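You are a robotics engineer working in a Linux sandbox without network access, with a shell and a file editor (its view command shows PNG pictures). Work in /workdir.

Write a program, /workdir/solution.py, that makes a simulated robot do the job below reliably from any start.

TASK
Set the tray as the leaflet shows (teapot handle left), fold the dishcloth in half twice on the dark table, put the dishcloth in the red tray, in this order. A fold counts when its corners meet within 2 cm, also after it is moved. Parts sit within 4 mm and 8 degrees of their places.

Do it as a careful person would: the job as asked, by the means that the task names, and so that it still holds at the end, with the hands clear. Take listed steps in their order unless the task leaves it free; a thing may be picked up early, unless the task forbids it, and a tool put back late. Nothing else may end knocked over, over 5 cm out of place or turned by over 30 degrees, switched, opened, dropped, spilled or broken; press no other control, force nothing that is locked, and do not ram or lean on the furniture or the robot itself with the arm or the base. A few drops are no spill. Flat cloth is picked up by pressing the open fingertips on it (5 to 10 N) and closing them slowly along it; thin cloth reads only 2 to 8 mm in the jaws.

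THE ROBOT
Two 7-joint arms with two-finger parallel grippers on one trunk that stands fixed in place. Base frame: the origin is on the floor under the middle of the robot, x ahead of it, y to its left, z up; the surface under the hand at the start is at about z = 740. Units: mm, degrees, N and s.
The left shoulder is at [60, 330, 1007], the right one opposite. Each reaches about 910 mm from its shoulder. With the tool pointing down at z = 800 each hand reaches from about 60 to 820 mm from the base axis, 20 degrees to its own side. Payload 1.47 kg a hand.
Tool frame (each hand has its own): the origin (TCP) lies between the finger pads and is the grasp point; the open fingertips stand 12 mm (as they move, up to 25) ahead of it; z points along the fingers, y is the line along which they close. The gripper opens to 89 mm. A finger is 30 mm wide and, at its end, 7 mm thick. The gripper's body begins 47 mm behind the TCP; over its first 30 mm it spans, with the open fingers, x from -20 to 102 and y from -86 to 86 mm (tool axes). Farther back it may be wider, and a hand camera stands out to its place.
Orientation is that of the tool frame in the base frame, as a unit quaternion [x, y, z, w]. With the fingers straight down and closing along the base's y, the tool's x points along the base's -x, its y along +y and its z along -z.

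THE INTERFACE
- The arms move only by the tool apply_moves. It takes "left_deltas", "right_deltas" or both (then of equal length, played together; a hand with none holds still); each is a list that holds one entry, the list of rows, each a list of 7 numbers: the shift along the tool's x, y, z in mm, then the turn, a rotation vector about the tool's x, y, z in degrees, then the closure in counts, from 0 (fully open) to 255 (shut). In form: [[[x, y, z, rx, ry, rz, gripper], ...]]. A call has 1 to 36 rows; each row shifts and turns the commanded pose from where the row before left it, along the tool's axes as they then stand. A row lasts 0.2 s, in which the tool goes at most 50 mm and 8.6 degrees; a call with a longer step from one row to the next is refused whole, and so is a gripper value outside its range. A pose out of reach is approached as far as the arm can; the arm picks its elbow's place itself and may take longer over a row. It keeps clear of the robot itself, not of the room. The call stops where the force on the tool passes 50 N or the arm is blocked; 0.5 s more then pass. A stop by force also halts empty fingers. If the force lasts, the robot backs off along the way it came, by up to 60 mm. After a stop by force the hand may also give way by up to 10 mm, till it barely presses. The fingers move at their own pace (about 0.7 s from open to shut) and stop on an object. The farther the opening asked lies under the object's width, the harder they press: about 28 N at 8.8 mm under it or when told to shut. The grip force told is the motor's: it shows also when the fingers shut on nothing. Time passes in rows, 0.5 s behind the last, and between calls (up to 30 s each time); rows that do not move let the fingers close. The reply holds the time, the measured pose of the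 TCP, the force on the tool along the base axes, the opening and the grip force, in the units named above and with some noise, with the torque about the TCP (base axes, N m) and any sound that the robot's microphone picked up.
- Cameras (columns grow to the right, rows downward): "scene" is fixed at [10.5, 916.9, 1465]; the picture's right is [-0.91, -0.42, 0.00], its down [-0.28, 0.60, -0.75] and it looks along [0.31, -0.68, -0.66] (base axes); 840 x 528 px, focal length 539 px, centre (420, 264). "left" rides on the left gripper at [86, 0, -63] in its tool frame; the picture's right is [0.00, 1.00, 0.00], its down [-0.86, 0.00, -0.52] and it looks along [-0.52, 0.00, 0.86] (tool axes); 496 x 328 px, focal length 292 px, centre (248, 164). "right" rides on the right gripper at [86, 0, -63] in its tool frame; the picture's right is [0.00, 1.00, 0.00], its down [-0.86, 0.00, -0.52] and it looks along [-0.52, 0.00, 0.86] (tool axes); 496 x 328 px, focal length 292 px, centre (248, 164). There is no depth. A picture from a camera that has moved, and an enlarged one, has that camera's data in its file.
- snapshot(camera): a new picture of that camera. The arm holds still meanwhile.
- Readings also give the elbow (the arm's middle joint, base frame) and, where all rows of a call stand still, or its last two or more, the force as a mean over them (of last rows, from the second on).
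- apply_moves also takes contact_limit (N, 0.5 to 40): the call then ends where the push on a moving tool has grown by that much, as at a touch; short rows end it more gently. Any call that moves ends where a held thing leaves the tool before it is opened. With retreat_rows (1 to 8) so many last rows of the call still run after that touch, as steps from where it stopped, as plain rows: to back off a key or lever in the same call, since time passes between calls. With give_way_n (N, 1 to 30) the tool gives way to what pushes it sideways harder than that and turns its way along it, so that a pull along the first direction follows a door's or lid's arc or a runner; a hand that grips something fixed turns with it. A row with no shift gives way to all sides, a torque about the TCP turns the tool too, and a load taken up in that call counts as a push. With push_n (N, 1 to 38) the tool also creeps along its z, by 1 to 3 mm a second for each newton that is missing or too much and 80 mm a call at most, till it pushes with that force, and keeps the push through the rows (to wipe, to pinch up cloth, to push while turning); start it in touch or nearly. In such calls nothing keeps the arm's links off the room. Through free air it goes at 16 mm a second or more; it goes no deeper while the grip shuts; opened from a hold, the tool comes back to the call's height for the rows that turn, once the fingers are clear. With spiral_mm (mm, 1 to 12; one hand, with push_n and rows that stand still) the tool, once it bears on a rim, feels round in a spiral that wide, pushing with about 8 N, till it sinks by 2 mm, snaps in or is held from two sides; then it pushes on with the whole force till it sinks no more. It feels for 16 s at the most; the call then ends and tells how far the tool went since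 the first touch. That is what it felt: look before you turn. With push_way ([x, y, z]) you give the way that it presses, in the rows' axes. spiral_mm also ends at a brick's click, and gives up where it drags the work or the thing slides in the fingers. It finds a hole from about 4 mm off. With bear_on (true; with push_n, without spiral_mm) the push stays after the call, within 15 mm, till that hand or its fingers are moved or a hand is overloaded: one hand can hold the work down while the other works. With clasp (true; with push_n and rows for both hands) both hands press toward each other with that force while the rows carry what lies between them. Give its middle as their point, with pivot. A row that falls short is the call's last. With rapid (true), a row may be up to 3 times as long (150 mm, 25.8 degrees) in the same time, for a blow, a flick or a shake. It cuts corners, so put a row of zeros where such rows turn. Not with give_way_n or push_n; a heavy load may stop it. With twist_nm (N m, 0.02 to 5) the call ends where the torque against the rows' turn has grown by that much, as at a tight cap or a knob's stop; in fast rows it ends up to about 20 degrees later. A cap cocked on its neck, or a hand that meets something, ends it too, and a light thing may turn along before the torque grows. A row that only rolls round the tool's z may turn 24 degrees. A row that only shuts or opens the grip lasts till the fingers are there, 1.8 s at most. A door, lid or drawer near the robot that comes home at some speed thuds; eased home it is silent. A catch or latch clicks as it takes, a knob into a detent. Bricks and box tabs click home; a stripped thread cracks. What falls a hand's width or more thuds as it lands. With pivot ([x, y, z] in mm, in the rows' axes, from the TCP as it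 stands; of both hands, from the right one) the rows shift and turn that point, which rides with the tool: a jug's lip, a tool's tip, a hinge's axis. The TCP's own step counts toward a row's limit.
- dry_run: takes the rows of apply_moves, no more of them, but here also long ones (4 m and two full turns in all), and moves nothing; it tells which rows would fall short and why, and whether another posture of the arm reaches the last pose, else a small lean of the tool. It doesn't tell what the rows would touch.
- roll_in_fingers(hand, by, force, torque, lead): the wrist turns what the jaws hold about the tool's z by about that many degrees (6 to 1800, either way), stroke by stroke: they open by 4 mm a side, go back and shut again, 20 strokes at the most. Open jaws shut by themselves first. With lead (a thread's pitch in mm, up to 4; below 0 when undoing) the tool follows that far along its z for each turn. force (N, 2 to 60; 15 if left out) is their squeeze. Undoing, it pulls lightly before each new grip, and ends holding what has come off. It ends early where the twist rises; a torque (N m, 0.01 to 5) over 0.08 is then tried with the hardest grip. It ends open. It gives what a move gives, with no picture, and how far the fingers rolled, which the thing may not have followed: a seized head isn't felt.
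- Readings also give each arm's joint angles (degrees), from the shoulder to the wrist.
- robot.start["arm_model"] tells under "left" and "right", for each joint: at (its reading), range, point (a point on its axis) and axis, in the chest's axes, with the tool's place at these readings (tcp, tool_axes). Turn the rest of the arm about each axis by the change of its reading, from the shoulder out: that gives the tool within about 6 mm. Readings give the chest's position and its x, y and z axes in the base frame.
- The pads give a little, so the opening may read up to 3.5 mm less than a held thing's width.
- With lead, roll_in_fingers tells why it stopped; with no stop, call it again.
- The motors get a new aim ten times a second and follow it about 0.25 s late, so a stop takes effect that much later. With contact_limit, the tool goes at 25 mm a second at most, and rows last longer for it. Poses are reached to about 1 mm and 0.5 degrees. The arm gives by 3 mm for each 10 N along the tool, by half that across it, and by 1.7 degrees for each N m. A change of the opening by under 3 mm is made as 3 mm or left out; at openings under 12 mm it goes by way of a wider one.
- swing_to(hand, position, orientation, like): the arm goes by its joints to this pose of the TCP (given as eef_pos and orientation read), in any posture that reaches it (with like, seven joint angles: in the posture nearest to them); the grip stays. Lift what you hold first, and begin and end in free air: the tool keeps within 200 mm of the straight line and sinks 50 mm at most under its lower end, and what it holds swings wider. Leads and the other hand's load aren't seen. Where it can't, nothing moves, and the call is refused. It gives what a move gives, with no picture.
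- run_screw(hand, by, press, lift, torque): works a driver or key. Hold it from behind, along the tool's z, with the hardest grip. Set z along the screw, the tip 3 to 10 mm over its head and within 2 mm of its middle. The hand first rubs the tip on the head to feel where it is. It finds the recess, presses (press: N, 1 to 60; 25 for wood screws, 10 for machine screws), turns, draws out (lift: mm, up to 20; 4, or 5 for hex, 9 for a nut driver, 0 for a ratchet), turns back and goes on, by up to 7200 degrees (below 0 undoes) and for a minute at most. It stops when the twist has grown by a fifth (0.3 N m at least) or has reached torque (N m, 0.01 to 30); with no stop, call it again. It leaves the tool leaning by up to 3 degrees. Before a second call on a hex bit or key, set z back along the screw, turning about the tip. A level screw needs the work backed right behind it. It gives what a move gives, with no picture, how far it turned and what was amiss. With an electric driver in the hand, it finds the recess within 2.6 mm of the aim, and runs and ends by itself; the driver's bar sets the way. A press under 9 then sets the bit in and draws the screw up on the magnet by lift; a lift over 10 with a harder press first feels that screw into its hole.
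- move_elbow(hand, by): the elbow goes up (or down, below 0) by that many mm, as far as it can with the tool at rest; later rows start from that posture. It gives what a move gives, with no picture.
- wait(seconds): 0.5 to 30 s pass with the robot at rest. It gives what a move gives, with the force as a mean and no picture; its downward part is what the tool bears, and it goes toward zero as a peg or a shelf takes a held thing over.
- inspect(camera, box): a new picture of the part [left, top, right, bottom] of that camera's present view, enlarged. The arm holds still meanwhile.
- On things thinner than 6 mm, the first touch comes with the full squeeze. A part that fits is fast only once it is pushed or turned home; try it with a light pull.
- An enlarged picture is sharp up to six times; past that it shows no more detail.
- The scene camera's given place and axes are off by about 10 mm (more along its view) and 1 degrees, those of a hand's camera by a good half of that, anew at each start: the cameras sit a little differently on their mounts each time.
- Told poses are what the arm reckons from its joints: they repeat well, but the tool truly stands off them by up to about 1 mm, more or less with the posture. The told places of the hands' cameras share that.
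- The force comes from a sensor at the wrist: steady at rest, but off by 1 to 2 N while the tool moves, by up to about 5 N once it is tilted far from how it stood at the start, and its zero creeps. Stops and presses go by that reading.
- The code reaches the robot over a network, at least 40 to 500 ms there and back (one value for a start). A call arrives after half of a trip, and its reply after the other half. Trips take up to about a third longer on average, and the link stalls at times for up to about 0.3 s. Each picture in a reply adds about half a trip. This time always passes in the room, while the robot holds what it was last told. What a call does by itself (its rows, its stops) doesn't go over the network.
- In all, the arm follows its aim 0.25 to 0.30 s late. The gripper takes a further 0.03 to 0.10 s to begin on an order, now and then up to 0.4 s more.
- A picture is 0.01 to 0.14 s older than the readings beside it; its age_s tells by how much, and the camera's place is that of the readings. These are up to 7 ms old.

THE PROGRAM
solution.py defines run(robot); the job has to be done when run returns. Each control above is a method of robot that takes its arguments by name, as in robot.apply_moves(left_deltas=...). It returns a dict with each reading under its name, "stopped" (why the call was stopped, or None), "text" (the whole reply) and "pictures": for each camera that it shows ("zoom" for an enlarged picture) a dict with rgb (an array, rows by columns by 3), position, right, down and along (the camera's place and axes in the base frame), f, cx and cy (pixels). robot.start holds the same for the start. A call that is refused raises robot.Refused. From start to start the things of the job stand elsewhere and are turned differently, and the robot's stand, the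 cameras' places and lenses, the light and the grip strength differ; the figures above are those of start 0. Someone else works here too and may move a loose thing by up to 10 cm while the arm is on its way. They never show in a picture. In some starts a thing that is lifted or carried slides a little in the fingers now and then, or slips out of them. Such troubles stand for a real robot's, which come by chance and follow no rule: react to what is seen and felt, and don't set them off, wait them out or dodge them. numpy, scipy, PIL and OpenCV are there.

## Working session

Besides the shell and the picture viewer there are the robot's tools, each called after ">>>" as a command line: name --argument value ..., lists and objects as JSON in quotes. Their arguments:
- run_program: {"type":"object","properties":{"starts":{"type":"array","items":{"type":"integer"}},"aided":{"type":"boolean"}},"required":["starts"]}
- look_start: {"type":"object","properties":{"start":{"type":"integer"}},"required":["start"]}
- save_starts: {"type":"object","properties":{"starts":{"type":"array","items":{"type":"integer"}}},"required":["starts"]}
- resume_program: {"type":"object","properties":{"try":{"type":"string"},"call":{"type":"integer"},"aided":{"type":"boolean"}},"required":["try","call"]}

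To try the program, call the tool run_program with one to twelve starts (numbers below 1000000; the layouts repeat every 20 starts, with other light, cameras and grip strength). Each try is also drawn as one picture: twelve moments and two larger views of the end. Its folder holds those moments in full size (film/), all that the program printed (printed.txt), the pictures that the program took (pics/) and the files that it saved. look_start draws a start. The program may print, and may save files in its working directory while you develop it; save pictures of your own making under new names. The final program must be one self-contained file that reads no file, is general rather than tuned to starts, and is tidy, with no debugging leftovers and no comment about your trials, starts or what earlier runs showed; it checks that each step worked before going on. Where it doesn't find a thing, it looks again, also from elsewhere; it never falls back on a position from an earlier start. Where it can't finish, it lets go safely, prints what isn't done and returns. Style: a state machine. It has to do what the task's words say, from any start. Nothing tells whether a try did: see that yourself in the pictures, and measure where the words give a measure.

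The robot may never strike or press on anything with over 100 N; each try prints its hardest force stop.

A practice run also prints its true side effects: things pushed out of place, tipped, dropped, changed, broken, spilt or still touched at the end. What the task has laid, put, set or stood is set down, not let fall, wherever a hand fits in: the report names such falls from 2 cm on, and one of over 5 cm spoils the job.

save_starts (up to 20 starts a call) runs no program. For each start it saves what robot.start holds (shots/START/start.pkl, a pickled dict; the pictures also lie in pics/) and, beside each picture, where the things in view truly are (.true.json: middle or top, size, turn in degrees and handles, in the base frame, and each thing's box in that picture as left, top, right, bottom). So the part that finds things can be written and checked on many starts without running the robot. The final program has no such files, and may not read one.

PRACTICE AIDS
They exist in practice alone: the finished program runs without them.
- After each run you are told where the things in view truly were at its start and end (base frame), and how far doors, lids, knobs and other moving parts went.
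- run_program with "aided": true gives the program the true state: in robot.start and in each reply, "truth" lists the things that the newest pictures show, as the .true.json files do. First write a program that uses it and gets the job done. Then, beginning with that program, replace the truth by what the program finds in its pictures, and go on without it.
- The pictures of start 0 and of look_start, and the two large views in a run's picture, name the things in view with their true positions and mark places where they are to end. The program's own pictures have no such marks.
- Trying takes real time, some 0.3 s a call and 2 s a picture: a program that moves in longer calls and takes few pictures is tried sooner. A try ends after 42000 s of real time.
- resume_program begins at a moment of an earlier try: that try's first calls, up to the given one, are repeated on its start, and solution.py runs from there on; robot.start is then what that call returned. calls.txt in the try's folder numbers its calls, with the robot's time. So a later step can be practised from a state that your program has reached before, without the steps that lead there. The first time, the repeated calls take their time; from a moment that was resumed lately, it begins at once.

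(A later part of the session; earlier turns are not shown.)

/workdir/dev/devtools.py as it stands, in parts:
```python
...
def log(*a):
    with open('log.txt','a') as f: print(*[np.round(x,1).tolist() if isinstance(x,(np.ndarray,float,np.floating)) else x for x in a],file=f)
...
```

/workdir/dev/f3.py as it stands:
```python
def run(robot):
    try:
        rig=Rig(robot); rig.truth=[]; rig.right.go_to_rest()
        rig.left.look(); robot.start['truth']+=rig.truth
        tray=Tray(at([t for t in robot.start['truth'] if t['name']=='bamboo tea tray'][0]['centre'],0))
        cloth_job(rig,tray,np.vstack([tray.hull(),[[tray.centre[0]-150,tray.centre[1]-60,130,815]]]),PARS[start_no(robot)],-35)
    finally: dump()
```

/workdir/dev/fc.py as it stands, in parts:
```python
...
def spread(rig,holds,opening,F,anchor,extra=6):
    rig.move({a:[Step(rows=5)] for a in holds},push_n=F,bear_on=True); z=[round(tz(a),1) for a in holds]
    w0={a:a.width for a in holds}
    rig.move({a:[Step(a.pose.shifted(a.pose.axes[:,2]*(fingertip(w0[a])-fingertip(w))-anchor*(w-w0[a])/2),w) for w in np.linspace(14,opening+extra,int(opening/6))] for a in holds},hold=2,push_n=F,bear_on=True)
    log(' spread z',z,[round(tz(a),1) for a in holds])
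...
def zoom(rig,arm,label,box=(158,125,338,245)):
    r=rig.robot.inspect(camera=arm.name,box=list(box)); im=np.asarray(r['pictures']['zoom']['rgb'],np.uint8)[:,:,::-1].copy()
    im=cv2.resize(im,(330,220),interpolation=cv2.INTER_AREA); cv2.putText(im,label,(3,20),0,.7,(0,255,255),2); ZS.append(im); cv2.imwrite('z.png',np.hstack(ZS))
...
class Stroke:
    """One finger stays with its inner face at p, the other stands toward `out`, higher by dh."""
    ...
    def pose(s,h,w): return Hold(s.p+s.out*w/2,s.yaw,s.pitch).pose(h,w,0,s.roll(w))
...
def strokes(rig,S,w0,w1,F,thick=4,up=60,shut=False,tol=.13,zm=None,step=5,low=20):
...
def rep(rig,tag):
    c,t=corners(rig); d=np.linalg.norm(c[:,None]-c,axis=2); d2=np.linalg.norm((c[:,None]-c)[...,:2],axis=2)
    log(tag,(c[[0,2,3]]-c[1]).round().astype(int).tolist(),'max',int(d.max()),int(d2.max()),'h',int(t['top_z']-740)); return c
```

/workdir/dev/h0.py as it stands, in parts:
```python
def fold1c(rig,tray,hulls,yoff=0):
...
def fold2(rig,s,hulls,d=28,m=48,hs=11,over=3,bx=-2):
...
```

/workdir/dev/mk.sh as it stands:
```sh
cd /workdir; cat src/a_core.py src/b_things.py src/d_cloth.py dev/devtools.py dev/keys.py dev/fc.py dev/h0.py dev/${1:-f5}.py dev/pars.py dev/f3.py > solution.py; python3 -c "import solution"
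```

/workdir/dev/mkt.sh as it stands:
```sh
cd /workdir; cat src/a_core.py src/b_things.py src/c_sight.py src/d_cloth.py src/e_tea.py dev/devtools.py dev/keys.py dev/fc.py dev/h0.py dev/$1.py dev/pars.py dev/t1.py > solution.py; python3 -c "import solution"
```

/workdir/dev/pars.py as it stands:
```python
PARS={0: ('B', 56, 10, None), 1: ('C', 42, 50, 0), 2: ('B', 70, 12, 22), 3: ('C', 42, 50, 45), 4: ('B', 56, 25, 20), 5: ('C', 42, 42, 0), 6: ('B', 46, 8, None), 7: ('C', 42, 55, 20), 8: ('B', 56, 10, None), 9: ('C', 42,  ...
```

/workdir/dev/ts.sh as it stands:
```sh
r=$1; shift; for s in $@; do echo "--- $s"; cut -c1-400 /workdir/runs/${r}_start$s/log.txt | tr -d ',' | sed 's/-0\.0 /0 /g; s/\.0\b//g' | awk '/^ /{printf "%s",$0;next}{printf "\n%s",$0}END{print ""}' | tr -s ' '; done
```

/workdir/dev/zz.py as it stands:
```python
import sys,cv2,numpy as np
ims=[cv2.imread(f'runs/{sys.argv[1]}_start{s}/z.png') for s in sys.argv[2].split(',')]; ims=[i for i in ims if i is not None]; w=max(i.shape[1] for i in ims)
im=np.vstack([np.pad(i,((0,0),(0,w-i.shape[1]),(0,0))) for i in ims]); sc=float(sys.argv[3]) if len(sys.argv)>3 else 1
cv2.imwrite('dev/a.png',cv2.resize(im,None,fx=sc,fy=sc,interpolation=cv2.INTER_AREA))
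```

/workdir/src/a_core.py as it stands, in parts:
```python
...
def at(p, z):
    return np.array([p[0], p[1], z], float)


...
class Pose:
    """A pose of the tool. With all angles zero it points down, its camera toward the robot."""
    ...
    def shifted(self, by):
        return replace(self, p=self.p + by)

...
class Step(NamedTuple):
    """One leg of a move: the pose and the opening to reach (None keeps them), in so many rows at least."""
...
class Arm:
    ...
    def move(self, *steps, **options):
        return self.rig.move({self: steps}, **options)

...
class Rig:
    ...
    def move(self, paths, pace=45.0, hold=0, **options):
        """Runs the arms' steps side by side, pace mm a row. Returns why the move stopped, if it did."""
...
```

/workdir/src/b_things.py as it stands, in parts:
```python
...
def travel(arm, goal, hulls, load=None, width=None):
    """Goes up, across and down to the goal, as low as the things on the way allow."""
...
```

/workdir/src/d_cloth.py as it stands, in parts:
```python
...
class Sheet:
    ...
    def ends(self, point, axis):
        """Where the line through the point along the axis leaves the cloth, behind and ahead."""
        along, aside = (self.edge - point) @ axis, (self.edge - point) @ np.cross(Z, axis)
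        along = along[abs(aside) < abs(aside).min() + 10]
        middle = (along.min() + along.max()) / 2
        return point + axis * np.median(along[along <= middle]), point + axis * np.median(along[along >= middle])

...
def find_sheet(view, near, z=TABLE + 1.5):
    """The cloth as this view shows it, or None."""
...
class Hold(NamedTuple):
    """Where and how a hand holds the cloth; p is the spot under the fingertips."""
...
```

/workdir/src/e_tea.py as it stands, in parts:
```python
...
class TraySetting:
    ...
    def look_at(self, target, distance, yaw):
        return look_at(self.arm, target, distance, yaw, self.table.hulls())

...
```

View /workdir/dev/a.png

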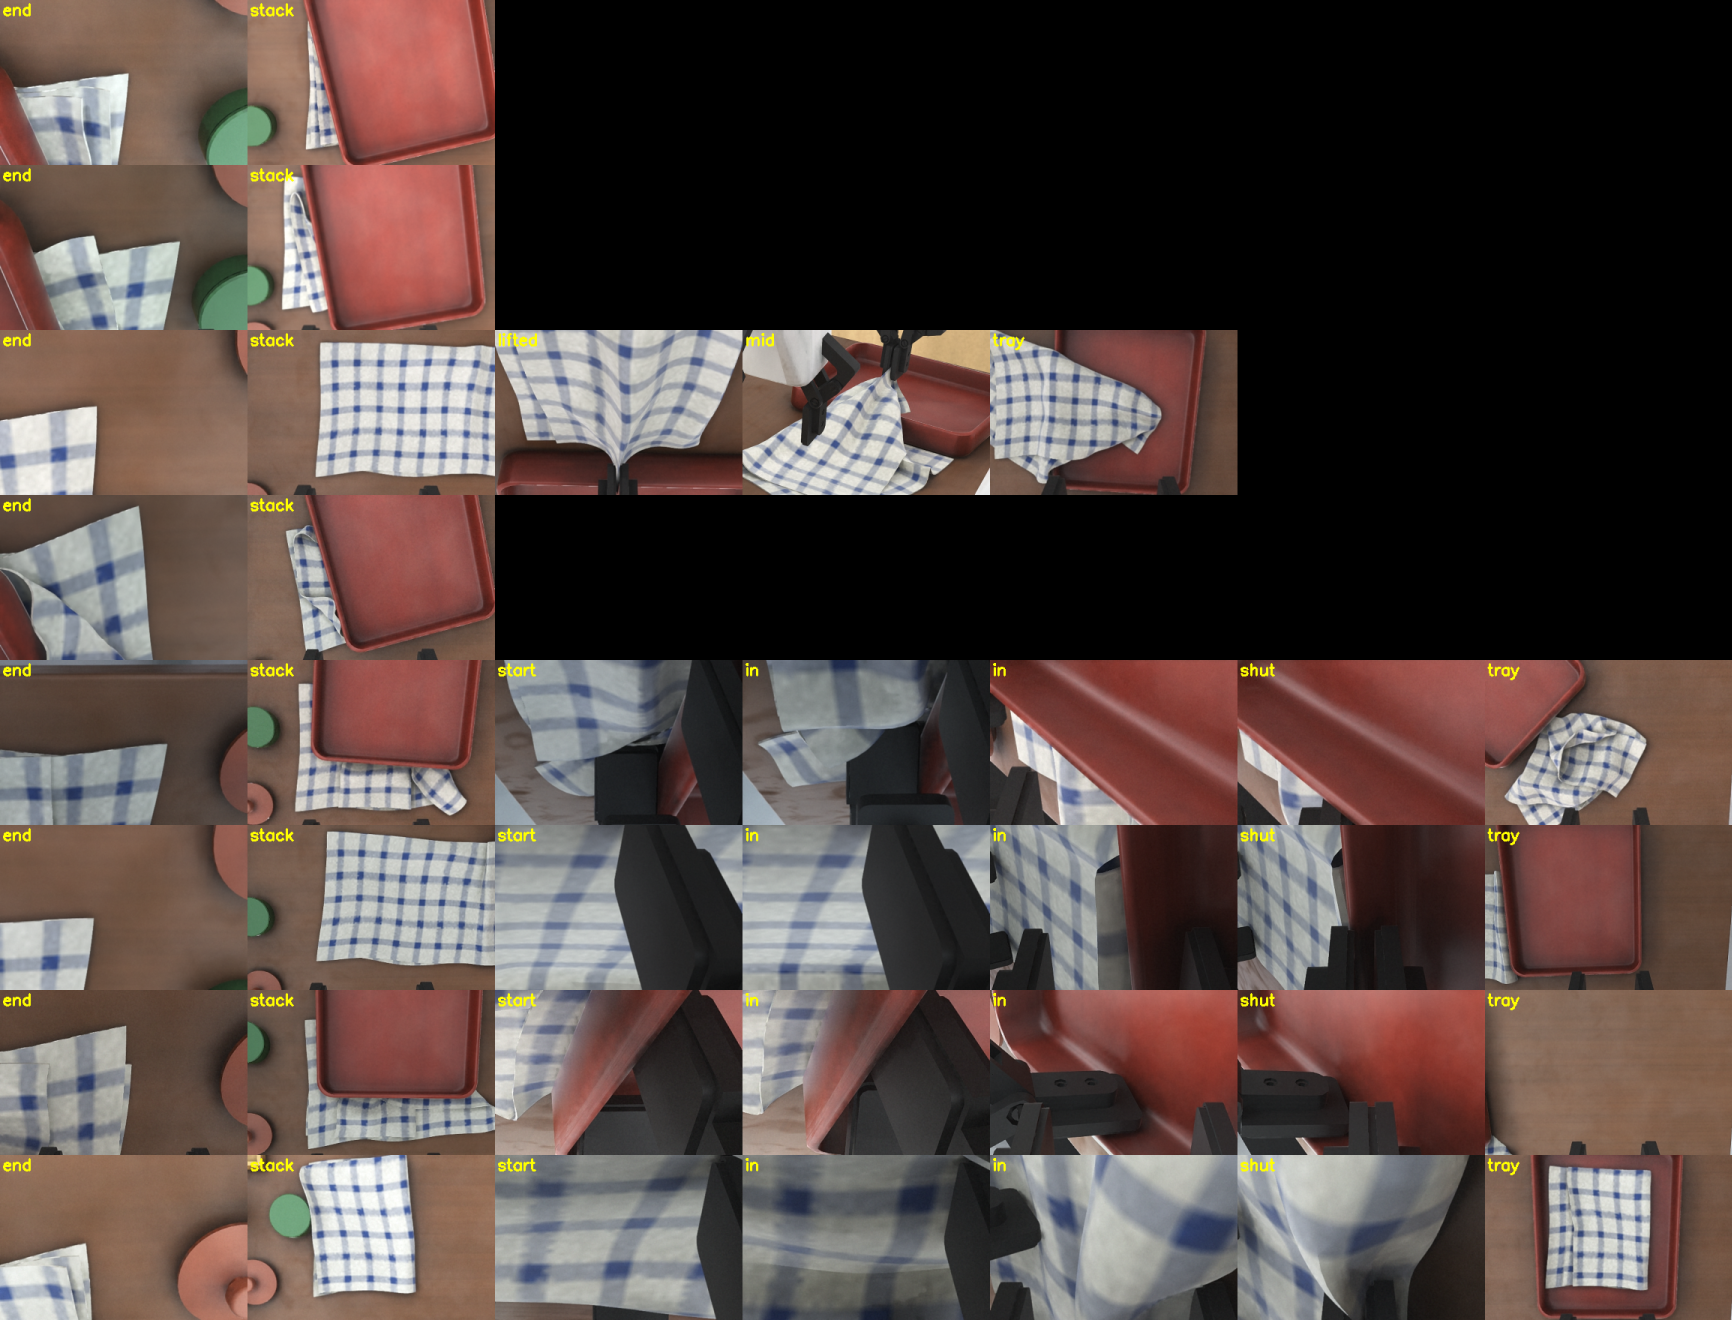

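```bash
cd /workdir && sed -i 's/PARS\[start_no(robot)\],-35/PARS[start_no(robot)],0/' dev/f3.py; sh dev/mkt.sh h1; rm -rf runs/04[5-8]*/pics runs/04[5-7]*/film
```

```text
(no output)
```

>>> run_program --starts '[124,125,126,127,128,129,130,131]' --aided true

```text
start 124: the program ran to its end; ended at 566 s after 286 calls; force stops 0; side effects: none; picture: runs/049_start124/film.png
truly, at the start (base frame, mm): clay teapot middle [306.0, 281.0, 772.0], turned 1.0 degrees; tea strainer middle [260.0, 161.0, 758.0], turned 88.0 degrees; teapot lid middle [259.0, 69.0, 756.0], turned 83.0 degrees; green tea caddy middle [342.0, 138.0, 775.0], turned 87.0 degrees; caddy lid middle [339.0, 51.0, 750.0], turned 96.0 degrees; tasting cup middle [383.0, 508.0, 765.0], turned -138.0 degrees; tasting cup middle [430.0, 421.0, 765.0], turned 107.0 degrees; tasting cup middle [284.0, 416.0, 765.0], turned 106.0 degrees; tasting cup middle [511.0, 487.0, 765.0], turned 70.0 degrees; dishcloth middle [372.0, -137.0, 741.0], its own corners [[195.0, 4.0, 741.0], [198.0, -269.0, 741.0], [541.0, -270.0, 741.0], [537.0, 3.0, 742.0]], 100% lying open; dark table top [530.0, 0.0, 740.0], turned -90.0 degrees; towel basket top [400.0, -400.0, 745.0], turned -90.0 degrees; bamboo tea tray middle [485.0, 225.0, 748.0], turned -90.0 degrees; red tray middle [400.0, -400.0, 755.0], turned -90.0 degrees; tea tray leaflet middle [685.0, 293.0, 873.0], turned -90.0 degrees
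truly, at the end (base frame, mm): clay teapot middle [533.0, 271.0, 780.0], turned 179.0 degrees; teapot lid middle [520.0, 246.0, 823.0], turned -177.0 degrees; green tea caddy middle [525.0, 137.0, 783.0], turned -20.0 degrees; caddy lid middle [526.0, 137.0, 815.0], turned 145.0 degrees; tasting cup middle [434.0, 321.0, 773.0], turned -78.0 degrees; tasting cup middle [434.0, 130.0, 773.0], turned 67.0 degrees; tasting cup middle [434.0, 194.0, 773.0], turned -14.0 degrees; tasting cup middle [434.0, 257.0, 773.0], turned 10.0 degrees; dishcloth middle [376.0, -382.0, 751.0], its own corners [[314.0, -307.0, 779.0], [327.0, -307.0, 779.0], [297.0, -340.0, 748.0], [323.0, -306.0, 774.0]], 28% lying open; dark table top [530.0, 0.0, 740.0], turned -90.0 degrees; towel basket top [400.0, -400.0, 745.0], turned -90.0 degrees; bamboo tea tray middle [485.0, 225.0, 748.0], turned -90.0 degrees; red tray middle [400.0, -400.0, 755.0], turned -90.0 degrees; tea tray leaflet middle [685.0, 293.0, 873.0], turned -90.0 degrees

start 125: the program ran to its end; ended at 510 s after 262 calls; force stops 0; side effects: none; picture: runs/049_start125/film.png
truly, at the start (base frame, mm): clay teapot middle [386.0, 216.0, 772.0], turned -7.0 degrees; tea strainer middle [338.0, 55.0, 758.0], turned 78.0 degrees; teapot lid middle [352.0, -30.0, 756.0], turned 93.0 degrees; green tea caddy middle [577.0, -61.0, 775.0], turned 97.0 degrees; caddy lid middle [438.0, 27.0, 750.0], turned 71.0 degrees; tasting cup middle [504.0, 313.0, 765.0], turned 44.0 degrees; tasting cup middle [345.0, 348.0, 765.0], turned 137.0 degrees; tasting cup middle [607.0, 304.0, 765.0], turned -170.0 degrees; tasting cup middle [635.0, 379.0, 765.0], turned -80.0 degrees; dishcloth middle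 [478.0, -239.0, 741.0], its own corners [[303.0, -96.0, 741.0], [302.0, -369.0, 741.0], [645.0, -376.0, 741.0], [646.0, -103.0, 742.0]], 100% lying open; dark table top [630.0, -100.0, 740.0], turned -90.0 degrees; towel basket top [500.0, -500.0, 745.0], turned -90.0 degrees; red tray middle [500.0, -500.0, 755.0], turned -90.0 degrees; bamboo tea tray middle [585.0, 125.0, 748.0], turned -90.0 degrees
truly, at the end (base frame, mm): clay teapot middle [631.0, 172.0, 780.0], turned 179.0 degrees; teapot lid middle [619.0, 146.0, 823.0], turned 123.0 degrees; green tea caddy middle [625.0, 37.0, 783.0], turned 98.0 degrees; caddy lid middle [626.0, 37.0, 814.0], turned 71.0 degrees; tasting cup middle [533.0, 94.0, 773.0], turned -66.0 degrees; tasting cup middle [532.0, 221.0, 773.0], turned -133.0 degrees; tasting cup middle [533.0, 29.0, 773.0], turned 109.0 degrees; tasting cup middle [533.0, 157.0, 773.0], turned -140.0 degrees; dishcloth middle [474.0, -479.0, 751.0], its own corners [[405.0, -402.0, 785.0], [412.0, -412.0, 765.0], [400.0, -431.0, 759.0], [418.0, -403.0, 778.0]], 29% lying open; dark table top [630.0, -100.0, 740.0], turned -90.0 degrees; towel basket top [500.0, -500.0, 745.0], turned -90.0 degrees; red tray middle [500.0, -500.0, 755.0], turned -90.0 degrees; bamboo tea tray middle [585.0, 125.0, 748.0], turned -90.0 degrees

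start 126: the program ran to its end; ended at 211 s after 107 calls; force stops 0; side effects: none; picture: runs/049_start126/film.png
truly, at the start (base frame, mm): clay teapot middle [293.0, 293.0, 772.0], turned 0.0 degrees; tea strainer middle [292.0, 444.0, 758.0], turned -4.0 degrees; teapot lid middle [262.0, 75.0, 756.0], turned -103.0 degrees; green tea caddy middle [349.0, 152.0, 775.0], turned 77.0 degrees; caddy lid middle [274.0, 165.0, 750.0], turned 89.0 degrees; tasting cup middle [631.0, 499.0, 765.0], turned -167.0 degrees; tasting cup middle [472.0, 522.0, 765.0], turned 70.0 degrees; tasting cup middle [381.0, 528.0, 765.0], turned -154.0 degrees; tasting cup middle [420.0, 424.0, 765.0], turned 22.0 degrees; dishcloth middle [378.0, -126.0, 741.0], its own corners [[189.0, -3.0, 741.0], [217.0, -275.0, 741.0], [559.0, -244.0, 741.0], [530.0, 28.0, 742.0]], 100% lying open; dark table top [530.0, 0.0, 740.0], turned -90.0 degrees; towel basket top [400.0, -400.0, 745.0], turned -90.0 degrees; red end cap middle [400.0, 785.0, 753.0], turned 90.0 degrees; red end cap middle [400.0, 840.0, 753.0], turned 90.0 degrees; orange offer flag middle [480.0, 800.0, 773.0], turned -90.0 degrees; spacer tube middle [430.0, 910.0, 766.0], turned 90.0 degrees
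truly, at the end (base frame, mm): clay teapot middle [303.0, 287.0, 762.0], turned -46.0 degrees; tea strainer middle [292.0, 444.0, 758.0], turned -4.0 degrees; teapot lid middle [262.0, 75.0, 756.0], turned -103.0 degrees; green tea caddy middle [349.0, 152.0, 775.0], turned 77.0 degrees; caddy lid middle [274.0, 165.0, 750.0], turned 89.0 degrees; tasting cup middle [631.0, 499.0, 765.0], turned -167.0 degrees; tasting cup middle [472.0, 522.0, 765.0], turned 70.0 degrees; tasting cup middle [381.0, 528.0, 765.0], turned -154.0 degrees; tasting cup middle [420.0, 424.0, 765.0], turned 22.0 degrees; dishcloth middle [378.0, -126.0, 741.0], its own corners [[189.0, -3.0, 741.0], [217.0, -275.0, 741.0], [559.0, -244.0, 741.0], [530.0, 28.0, 742.0]], 100% lying open; dark table top [530.0, 0.0, 740.0], turned -90.0 degrees; towel basket top [400.0, -400.0, 745.0], turned -90.0 degrees; red tray middle [400.0, -400.0, 755.0], turned -90.0 degrees; red end cap middle [400.0, 785.0, 753.0], turned 90.0 degrees; orange offer flag middle [480.0, 800.0, 773.0], turned -90.0 degrees; red end cap middle [400.0, 840.0, 753.0], turned 90.0 degrees

start 127: the program ran to its end; ended at 521 s after 253 calls; force stops 0; side effects: none; picture: runs/049_start127/film.png
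truly, at the start (base frame, mm): clay teapot middle [389.0, 343.0, 772.0], turned -6.0 degrees; tea strainer middle [338.0, 209.0, 758.0], turned 98.0 degrees; teapot lid middle [331.0, 126.0, 756.0], turned 94.0 degrees; green tea caddy middle [435.0, 198.0, 775.0], turned 83.0 degrees; caddy lid middle [452.0, 122.0, 750.0], turned 83.0 degrees; tasting cup middle [645.0, 488.0, 765.0], turned 62.0 degrees; tasting cup middle [624.0, 588.0, 765.0], turned 146.0 degrees; tasting cup middle [429.0, 483.0, 765.0], turned -67.0 degrees; tasting cup middle [451.0, 575.0, 765.0], turned -150.0 degrees; dishcloth middle [532.0, -87.0, 741.0], its own corners [[365.0, 66.0, 741.0], [349.0, -206.0, 741.0], [691.0, -233.0, 741.0], [707.0, 41.0, 742.0]], 100% lying open; dark table top [630.0, 50.0, 740.0], turned -90.0 degrees; towel basket top [500.0, -350.0, 745.0], turned -90.0 degrees; bamboo tea tray middle [585.0, 275.0, 748.0], turned -90.0 degrees
truly, at the end (base frame, mm): clay teapot middle [631.0, 322.0, 780.0], turned -179.0 degrees; teapot lid middle [620.0, 295.0, 823.0], turned -165.0 degrees; green tea caddy middle [626.0, 187.0, 783.0], turned 64.0 degrees; caddy lid middle [627.0, 187.0, 814.0], turned 84.0 degrees; tasting cup middle [533.0, 243.0, 773.0], turned -88.0 degrees; tasting cup middle [533.0, 372.0, 773.0], turned -143.0 degrees; tasting cup middle [533.0, 179.0, 773.0], turned -107.0 degrees; tasting cup middle [533.0, 307.0, 773.0], turned -50.0 degrees; dishcloth middle [502.0, -363.0, 749.0], its own corners [[419.0, -288.0, 748.0], [421.0, -291.0, 757.0], [456.0, -300.0, 756.0], [431.0, -293.0, 746.0]], 28% lying open; dark table top [630.0, 50.0, 740.0], turned -90.0 degrees; towel basket top [500.0, -350.0, 745.0], turned -90.0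 degrees; red tray middle [500.0, -350.0, 755.0], turned -90.0 degrees; bamboo tea tray middle [585.0, 275.0, 748.0], turned -90.0 degrees; tea tray leaflet middle [849.0, 274.0, 873.0], turned -87.0 degrees

start 128: the program ran to its end; ended at 465 s after 251 calls; force stops 0; side effects: none; picture: runs/049_start128/film.png
truly, at the start (base frame, mm): clay teapot middle [324.0, 327.0, 772.0], turned -3.0 degrees; tea strainer middle [302.0, 192.0, 758.0], turned 75.0 degrees; teapot lid middle [299.0, 106.0, 756.0], turned 96.0 degrees; green tea caddy middle [401.0, 210.0, 775.0], turned 91.0 degrees; caddy lid middle [417.0, 93.0, 750.0], turned -84.0 degrees; tasting cup middle [323.0, 465.0, 765.0], turned 72.0 degrees; tasting cup middle [492.0, 542.0, 765.0], turned -27.0 degrees; tasting cup middle [629.0, 555.0, 765.0], turned 134.0 degrees; tasting cup middle [429.0, 456.0, 765.0], turned -8.0 degrees; dishcloth middle [425.0, -88.0, 741.0], its own corners [[251.0, 57.0, 741.0], [248.0, -217.0, 741.0], [591.0, -227.0, 741.0], [594.0, 47.0, 742.0]], 100% lying open; dark table top [580.0, 50.0, 740.0], turned -90.0 degrees; towel basket top [450.0, -350.0, 745.0], turned -90.0 degrees; red end cap middle [450.0, 835.0, 753.0], turned 90.0 degrees; red end cap middle [450.0, 890.0, 753.0], turned 90.0 degrees; orange offer flag middle [530.0, 850.0, 773.0], turned -90.0 degrees; red tray middle [450.0, -350.0, 755.0], turned -90.0 degrees
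truly, at the end (base frame, mm): clay teapot middle [581.0, 322.0, 780.0], turned 179.0 degrees; teapot lid middle [570.0, 295.0, 823.0], turned 136.0 degrees; green tea caddy middle [576.0, 188.0, 783.0], turned 71.0 degrees; caddy lid middle [576.0, 188.0, 814.0], turned -115.0 degrees; tasting cup middle [482.0, 243.0, 773.0], turned -57.0 degrees; tasting cup middle [483.0, 308.0, 773.0], turned 73.0 degrees; tasting cup middle [483.0, 179.0, 773.0], turned -48.0 degrees; dishcloth middle [444.0, -359.0, 755.0], its own corners [[370.0, -303.0, 746.0], [366.0, -306.0, 748.0], [361.0, -313.0, 747.0], [425.0, -298.0, 746.0]], 24% lying open; dark table top [580.0, 50.0, 740.0], turned -90.0 degrees; towel basket top [450.0, -350.0, 745.0], turned -90.0 degrees; bamboo tea tray middle [535.0, 275.0, 748.0], turned -90.0 degrees; red tray middle [450.0, -350.0, 755.0], turned -90.0 degrees; tea tray leaflet middle [762.0, 263.0, 873.0], turned -84.0 degrees

start 129: the program ran to its end; ended at 378 s after 226 calls; force stops 0; side effects: none; picture: runs/049_start129/film.png
truly, at the start (base frame, mm): clay teapot middle [340.0, 283.0, 772.0], turned -3.0 degrees; tea strainer middle [321.0, 150.0, 758.0], turned 110.0 degrees; teapot lid middle [314.0, 62.0, 756.0], turned 93.0 degrees; green tea caddy middle [405.0, 152.0, 775.0], turned 87.0 degrees; caddy lid middle [400.0, 66.0, 750.0], turned 94.0 degrees; tasting cup middle [390.0, 400.0, 765.0], turned 94.0 degrees; tasting cup middle [598.0, 442.0, 765.0], turned -101.0 degrees; tasting cup middle [514.0, 423.0, 765.0], turned -13.0 degrees; tasting cup middle [469.0, 545.0, 765.0], turned -31.0 degrees; dishcloth middle [436.0, -135.0, 741.0], its own corners [[254.0, 0.0, 741.0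], [266.0, -273.0, 741.0], [609.0, -264.0, 741.0], [597.0, 9.0, 742.0]], 100% lying open; dark table top [580.0, 0.0, 740.0], turned -90.0 degrees; towel basket top [450.0, -400.0, 745.0], turned -90.0 degrees; bamboo tea tray middle [535.0, 225.0, 748.0], turned -90.0 degrees; red tray middle [450.0, -400.0, 755.0], turned -90.0 degrees
truly, at the end (base frame, mm): clay teapot middle [581.0, 272.0, 780.0], turned -179.0 degrees; tea strainer middle [570.0, 246.0, 796.0], turned 127.0 degrees; teapot lid middle [571.0, 246.0, 823.0], turned 178.0 degrees; green tea caddy middle [404.0, 63.0, 775.0], turned 85.0 degrees; caddy lid middle [404.0, 63.0, 806.0], turned 103.0 degrees; tasting cup middle [390.0, 400.0, 765.0], turned 94.0 degrees; tasting cup middle [598.0, 442.0, 765.0], turned -101.0 degrees; tasting cup middle [514.0, 423.0, 765.0], turned -13.0 degrees; tasting cup middle [469.0, 545.0, 765.0], turned -31.0 degrees; dishcloth middle [436.0, -135.0, 741.0], its own corners [[254.0, 0.0, 741.0], [266.0, -273.0, 741.0], [609.0, -264.0, 741.0], [597.0, 9.0, 742.0]], 100% lying open; dark table top [580.0, 0.0, 740.0], turned -90.0 degrees; towel basket top [450.0, -400.0, 745.0], turned -90.0 degrees; red tray middle [450.0, -400.0, 755.0], turned -90.0 degrees; red end cap middle [450.0, 785.0, 753.0], turned 90.0 degrees; orange offer flag middle [530.0, 800.0, 773.0], turned -90.0 degrees; red end cap middle [450.0, 840.0, 753.0], turned 90.0 degrees

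start 130: the program ran to its end; ended at 450 s after 249 calls; force stops 0; side effects: none; picture: runs/049_start130/film.png
truly, at the start (base frame, mm): clay teapot middle [274.0, 381.0, 772.0], turned -10.0 degrees; tea strainer middle [232.0, 251.0, 758.0], turned 99.0 degrees; teapot lid middle [245.0, 170.0, 756.0], turned 87.0 degrees; green tea caddy middle [549.0, 506.0, 775.0], turned -78.0 degrees; caddy lid middle [341.0, 224.0, 750.0], turned 94.0 degrees; tasting cup middle [315.0, 514.0, 765.0], turned -79.0 degrees; tasting cup middle [650.0, 605.0, 765.0], turned -61.0 degrees; tasting cup middle [460.0, 543.0, 765.0], turned 46.0 degrees; tasting cup middle [345.0, 623.0, 765.0], turned 60.0 degrees; dishcloth middle [428.0, -33.0, 741.0], its own corners [[243.0, 97.0, 741.0], [261.0, -175.0, 741.0], [604.0, -158.0, 741.0], [586.0, 115.0, 742.0]], 100% lying open; dark table top [530.0, 100.0, 740.0], turned -90.0 degrees; towel basket top [400.0, -300.0, 745.0], turned -90.0 degrees; bamboo tea tray middle [485.0, 325.0, 748.0], turned -90.0 degrees; red tray middle [400.0, -300.0, 755.0], turned -90.0 degrees; tea tray leaflet middle [721.0, 326.0, 873.0], turned -96.0 degrees
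truly, at the end (base frame, mm): clay teapot middle [531.0, 372.0, 780.0], turned -179.0 degrees; teapot lid middle [519.0, 346.0, 823.0], turned 128.0 degrees; green tea caddy middle [525.0, 237.0, 783.0], turned -150.0 degrees; caddy lid middle [525.0, 237.0, 814.0], turned 105.0 degrees; tasting cup middle [433.0, 229.0, 773.0], turned -139.0 degrees; tasting cup middle [434.0, 421.0, 773.0], turned -62.0 degrees; tasting cup middle [433.0, 293.0, 773.0], turned -84.0 degrees; tasting cup middle [433.0, 358.0, 773.0], turned 140.0 degrees; dishcloth middle [401.0, -299.0, 750.0], its own corners [[320.0, -220.0, 748.0], [330.0, -221.0, 757.0], [352.0, -236.0, 757.0], [330.0, -226.0, 746.0]], 27% lying open; dark table top [530.0, 100.0, 740.0], turned -90.0 degrees; towel basket top [400.0, -300.0, 745.0], turned -90.0 degrees; bamboo tea tray middle [485.0, 325.0, 748.0], turned -90.0 degrees; red tray middle [400.0, -300.0, 755.0], turned -90.0 degrees; tea tray leaflet middle [721.0, 326.0, 873.0], turned -96.0 degrees

start 131: the program ran to its end; ended at 427 s after 268 calls; force stops 0; side effects: none; picture: runs/049_start131/film.png
truly, at the start (base frame, mm): clay teapot middle [415.0, 356.0, 772.0], turned -3.0 degrees; tea strainer middle [331.0, 190.0, 758.0], turned 95.0 degrees; teapot lid middle [345.0, 109.0, 756.0], turned 84.0 degrees; green tea caddy middle [442.0, 223.0, 775.0], turned 100.0 degrees; caddy lid middle [576.0, 94.0, 750.0], turned 160.0 degrees; tasting cup middle [613.0, 477.0, 765.0], turned -10.0 degrees; tasting cup middle [518.0, 539.0, 765.0], turned 152.0 degrees; tasting cup middle [681.0, 586.0, 765.0], turned -40.0 degrees; tasting cup middle [411.0, 516.0, 765.0], turned 85.0 degrees; dishcloth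 middle [469.0, -90.0, 741.0], its own corners [[296.0, 56.0, 741.0], [292.0, -218.0, 741.0], [634.0, -228.0, 741.0], [638.0, 45.0, 742.0]], 100% lying open; dark table top [630.0, 50.0, 740.0], turned -90.0 degrees; towel basket top [500.0, -350.0, 745.0], turned -90.0 degrees; bamboo tea tray middle [585.0, 275.0, 748.0], turned -90.0 degrees; red tray middle [500.0, -350.0, 755.0], turned -90.0 degrees
truly, at the end (base frame, mm): clay teapot middle [632.0, 322.0, 780.0], turned 179.0 degrees; tasting cup middle [533.0, 180.0, 773.0], turned -46.0 degrees; tasting cup middle [609.0, 595.0, 764.0], turned 46.0 degrees; tasting cup middle [533.0, 308.0, 773.0], turned -176.0 degrees; dishcloth middle [469.0, -90.0, 741.0], its own corners [[296.0, 56.0, 741.0], [292.0, -218.0, 741.0], [634.0, -228.0, 741.0], [638.0, 45.0, 742.0]], 100% lying open; towel basket top [500.0, -350.0, 745.0], turned -90.0 degrees; red tray middle [500.0, -350.0, 755.0], turned -90.0 degrees; red end cap middle [500.0, 835.0, 753.0], turned 90.0 degrees; orange offer flag middle [580.0, 850.0, 773.0], turned -90.0 degrees; red end cap middle [500.0, 890.0, 753.0], turned 90.0 degrees; sign post middle [630.0, 950.0, 827.0], turned 90.0 degrees; spacer tube middle [530.0, 960.0, 766.0], turned 90.0 degrees
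```

```bash
cd /workdir; sh dev/ts.sh 049 124 126 128 130 125 127 129 131; python3 dev/zz.py 049 124,126,128,130,125,127,129,131 0.7
```

```text
--- 124

TROUBLE grip the strainer is not where it was 101.9 pic 18 [-37.9 -76.5 0 0] 74.4 [260 161.3 813.2]
slide caddy lid 47 [-3.1 0 1.9] err [-2.4 -0.6 -2.4 0]
off caddy lid [-0.6 0 0 2]
TEA END 0 400.9 [0 3 0 0 5 0 0 0 0] pics 68
PAR ('C' 42 50 45)
e1 [[-4 1] [-11 2]] [174 280] bal 2 [5.3 12.7] w 12.4 3.1
F2 [[2 13 4] [47 -95 10] [11 -1 -1]] max 117 117 h 31 z0 0.1 [0 0.8 0.4]
pinched [[1 11 3] [45 -91 17] [10 -1 -2]] max 111 111 h 31 w 13.6 13.3
TRAY [[13 0 0] [-17 -33 -31] [9 1 -5]] max 54 44 h 47
--- 126

STOP 73.7 stopped in row 3 (left hand): the held thing left the tool; the commanded pose is now the measured one [('left' [304 320 836] [-10 -36 15 171 12 44 23])] []
TROUBLE carry the teapot slipped out of the fingers 72.3 pic 15 [-4.4 -2.4 0 0 0] 58.1 [304.5 319.9 835.9]
STOP 140.8 stopped in row 9 (left hand): the held thing left the tool; the commanded pose is now the measured one [('left' [375 298 867] [0 -21 6 156 2 46 -24])] []
TROUBLE carry the way was not free (stopped in row 9 (left hand): the held thing left the tool; the commanded pose is now the measured one) 136.9 pic 30 [-24.6 27.4 68 45 52] 58.1 [374.6 297.9 866.6]
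TROUBLE survey the teapot was not found 163.3 pic 46 [-22.8 26.9 70 46 55] 88.9 [371.5 606.6 1069.8]
TEA END 9 210.1 []
--- 128

TEA END 0 306 [0 3 0 0 9 0 0 0 0] pics 55
PAR ('B' 70 12 22)
e1 [[-8 3] [-10 5]] [178 286] bal 3 [11.9 7.7] w 6.3 3.8
F2 [[-3 0 9] [11 -5 8] [11 0 -2]] max 17 14 h 34
pinched [[0 -6 16] [10 -11 14] [11 1 -2]] max 22 14 h 64 w 4.9 4.9
TRAY [[-4 -3 2] [-9 -10 1] [55 5 0]] max 65 65 h 46
--- 130

slide caddy lid 35 [3 0 -2.1] err [3.2 -0.1 2.5 1]
TEA END 0 288.1 [0 6 0 0 10 0 0 0 0] pics 56
PAR ('B' 56 10 None)
e1 [[-1 1] [-9 1]] [182 289] bal 4 [12 7.9] w 6 12
F2 [[5 2 10] [7 -6 12] [10 0 -1]] max 15 10 h 29
pinched [[7 0 8] [20 -22 8] [10 -2 -2]] max 30 29 h 47 w 1.9 1.9
TRAY [[10 -1 9] [32 -16 9] [10 -6 -2]] max 36 35 h 41
--- 125

TEA END 0 341.9 [0 4 0 0 5 0 0 0 0] pics 59
PAR ('C' 42 50 45)
e1 [[-6 2] [-12 2]] [178 285] bal 3 [12.8 7] w 6.7 12.8
F2 [[4 -10 10] [7 -19 9] [12 -2 -1]] max 22 20 h 18 z0 0.1 [0.7 0.3 0.3]
pinched [[4 -8 3] [11 -18 12] [12 -2 -2]] max 24 21 h 32 w 3.5 3.5
TRAY [[7 -10 -20] [-5 -29 -26] [13 -1 -7]] max 39 33 h 45
--- 127

TEA END 0 346.3 [0 4 0 0 8 0 0 0 0] pics 54
PAR ('B' 56 25 20)
e1 [[-9 2] [-12 4]] [178 287] bal 3 [8.4 6.8] w 6.5 5.2
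F2 [[-5 -4 9] [2 -13 11] [12 -3 -2]] max 20 17 h 23
pinched [[-4 -6 9] [14 -21 7] [11 -3 -2]] max 26 25 h 49 w 2.4 2.4
TRAY [[2 -3 9] [37 -12 8] [12 -5 -2]] max 39 38 h 41
--- 129

TROUBLE grip the teapot is not where it was 54.4 pic 12 [44 -41.2 0 8 0] 84.1 [354.1 309.1 838.5]
slide caddy lid 45 [3.5 0 -2.5] err [4 -1.9 2.3 0]
TROUBLE set_down the caddy lid did not go into its place 227.4 pic 46 [-177.1 -70.4 -72 6] 51.6 [579.8 135.5 842.5]
STOP 308 the move fell short [('left' [405 62 804] [43 10 -5 136 1 34 17])] []
TROUBLE survey the caddy lid was not found 333.3 pic 62 [-3.1 2.6 -56 0] 88.7 [418.3 606.1 1066.6]
TEA END 5 377.6 [0 4 0 0 16 14 12 14 14 14 14 14 14 12 13 14 15 15 13 30]
--- 131

STOP 60 stopped in row 3 (left hand): the held thing left the tool; the commanded pose is now the measured one [('left' [428 382 837] [-10 -6 2 148 0 38 19])] []
TROUBLE carry the teapot slipped out of the fingers 58.4 pic 13 [-6.4 -3 0 3 0] 58.1 [428.4 382.2 837.1]
TROUBLE grip the teapot is not where it was 100.6 pic 25 [77.8 -32.3 0 4 0] 83.9 [434.9 386.4 838.6]
slide caddy lid 58 [-4.9 0 3.8] err [-4 1.3 -3.2 1]
off caddy lid [-5.2 1.5 3 19]
slide cup 63 [-0.4 0 -6.4] err [0.8 -0.2 0.3 0]
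STOP 363.4 stopped in row 5 (left hand): the held thing left the tool; the commanded pose is now the measured one [('left' [637 522 846] [-24 34 6 91 -4 55 25])] []
TROUBLE carry the way was not free (stopped in row 5 (left hand): the held thing left the tool; the commanded pose is now the measured one) 360.2 pic 78 [73 -8.6 7 88] 37.8 [637.3 521.9 845.8]
TROUBLE survey the cup was not found 385.8 pic 94 [73 -8.6 7 88] 88.9 [468 656.9 1068.2]
TEA END 1 427.1 [0 4 0 0 9 0 5 5 0 -1][ WARN:0@0.020] global loadsave.cpp:275 findDecoder imread_('runs/049_start126/z.png'): can't open/read file: check file path/integrity
[ WARN:0@0.049] global loadsave.cpp:275 findDecoder imread_('runs/049_start129/z.png'): can't open/read file: check file path/integrity
[ WARN:0@0.049] global loadsave.cpp:275 findDecoder imread_('runs/049_start131/z.png'): can't open/read file: check file path/integrity
```

View /workdir/dev/a.png

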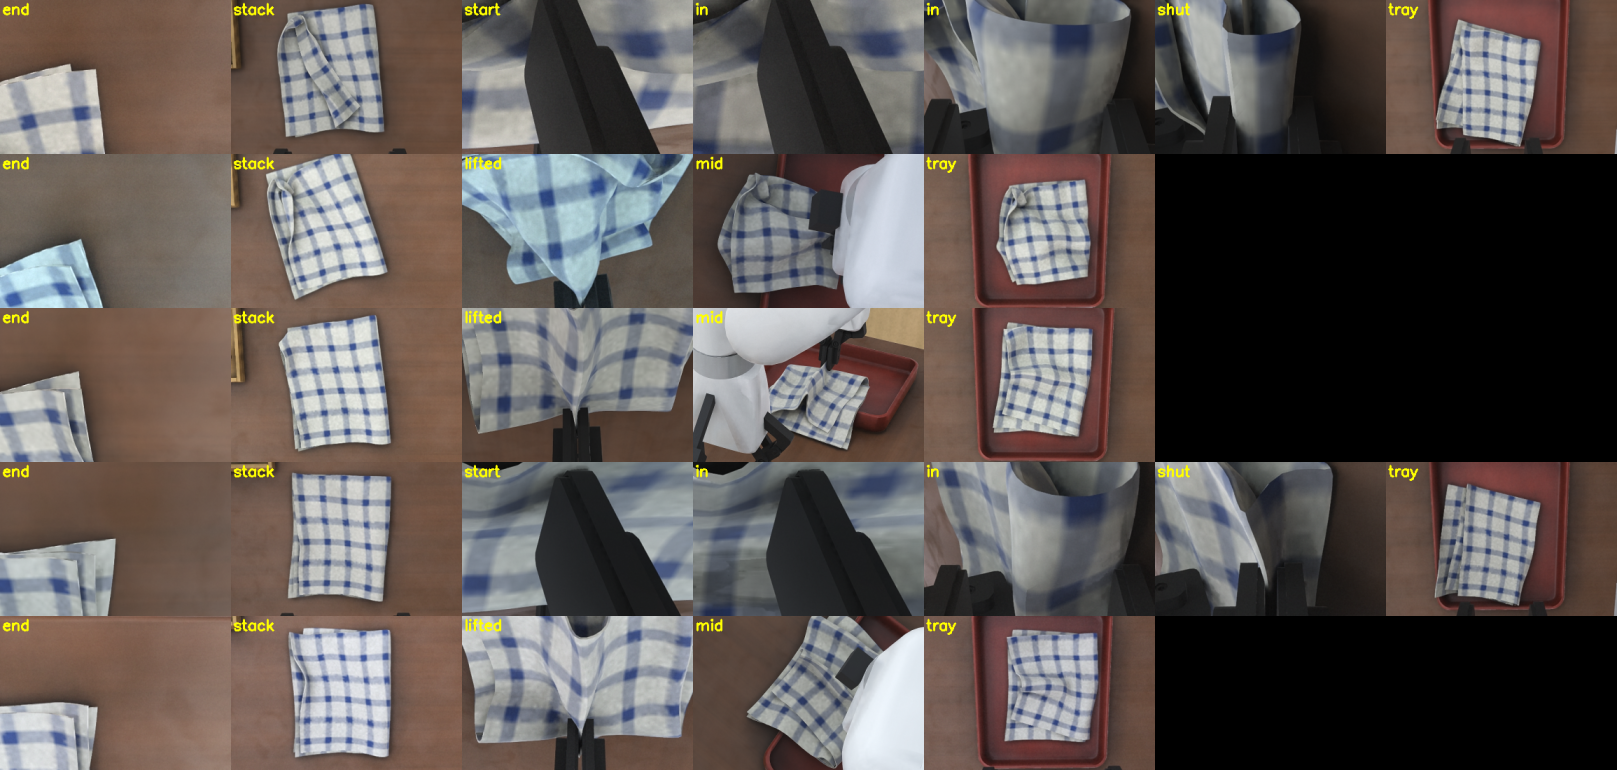

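```bash
cd /workdir && cat > dev/h2.py <<'E'
def cloth_job(rig,tray,hulls,par,yoff=0):
    L,R=rig.left,rig.right
    s,xf,yc,red=fold1c(rig,tray,hulls,yoff)
    fold2(rig,s,hulls,over=6)
    near=at([xf+65,yc+70],740)
    for n,(W3,F,share) in enumerate(par):
        s=find_sheet(look_at(R,near,330,180,hulls),near,746); zoom(rig,R,'stack',(100,10,400,210))
        a,b=s.ends(s.centre,s.y); m=W3-10
        st=Stroke(R,a+s.y*m,-s.y,s.turn+180,-3.5,-10,share)
        travel(R,st.pose(110,W3),hulls,width=W3); R.move(st.pose(45,W3))
        c=s.ends(b-s.y*28,s.x)[0]+s.x*24
        g=Hold(c,s.turn,-20); travel(L,g.pose(100,0,Y*120),hulls,width=0); L.move(g.pose(50),g.pose(10),pace=20,hold=1); L.move(Step(rows=4),push_n=8,bear_on=True); rep(rig,f'try {W3} {F} {share}')
        strokes(rig,[st],W3,20,F,thick=8,up=45,shut=True,zm=30)
        R.move(R.pose.shifted(Z*22+s.y*6),pace=8,hold=2); w=R.width; log(' w',w); zoom(rig,R,f'w{w}')
        if n==len(par)-1 or (n and w>8): break
        R.move(R.pose.shifted(-Z*18-s.y*6),pace=8,hold=1); spread(rig,[R],W3,5,s.y,0)
        rig.move({h:[h.pose.shifted(Z*25),h.pose.shifted(Z*90)] for h in (L,R)},pace=20); L.move(L.pose.shifted(Y*200+Z*60))
    L.move(L.pose.shifted(Z*20),L.pose.shifted(Z*110+Y*40),Step(Pose(L.pose.p+Z*170+Y*200,L.pose.yaw,0)))
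    T=lambda y,z,w=0:Hold(red+Y*(y+m-70),180).pose(z,w)
    R.move(T(215,55),T(135,62),T(80,55),T(20,38),T(-5,22),T(-8,14),pace=15,hold=1); log(' w',R.width); rep(rig,'down')
    R.move(*[Step(T(-8-(w-12)/2,14,w),w) for w in (24,36,50,65)],hold=2); R.move(R.pose.shifted(Z*70),pace=15); rep(rig,'TRAY')
    look_at(R,at(red-X*15,745),330,180,hulls); zoom(rig,R,'tray',(80,0,416,224))
E
sed -i "s/    log(' spread z',z,.*$/    pass/" dev/fc.py
python3 - <<'E'
O=[(82,10,.3),(82,10,.55),(66,10,.45),(82,6,.4)]
open('dev/pars.py','w').write('PARS='+repr({k:[O[(i+j)%4] for j in range(3)] for i,k in enumerate([1,7,8,9,11,16,19,15,0,2,3,4,5,6,10,12,13,14,17,18])})+'\n')
E
sh dev/mk.sh h2
```

```text
(no output)
```

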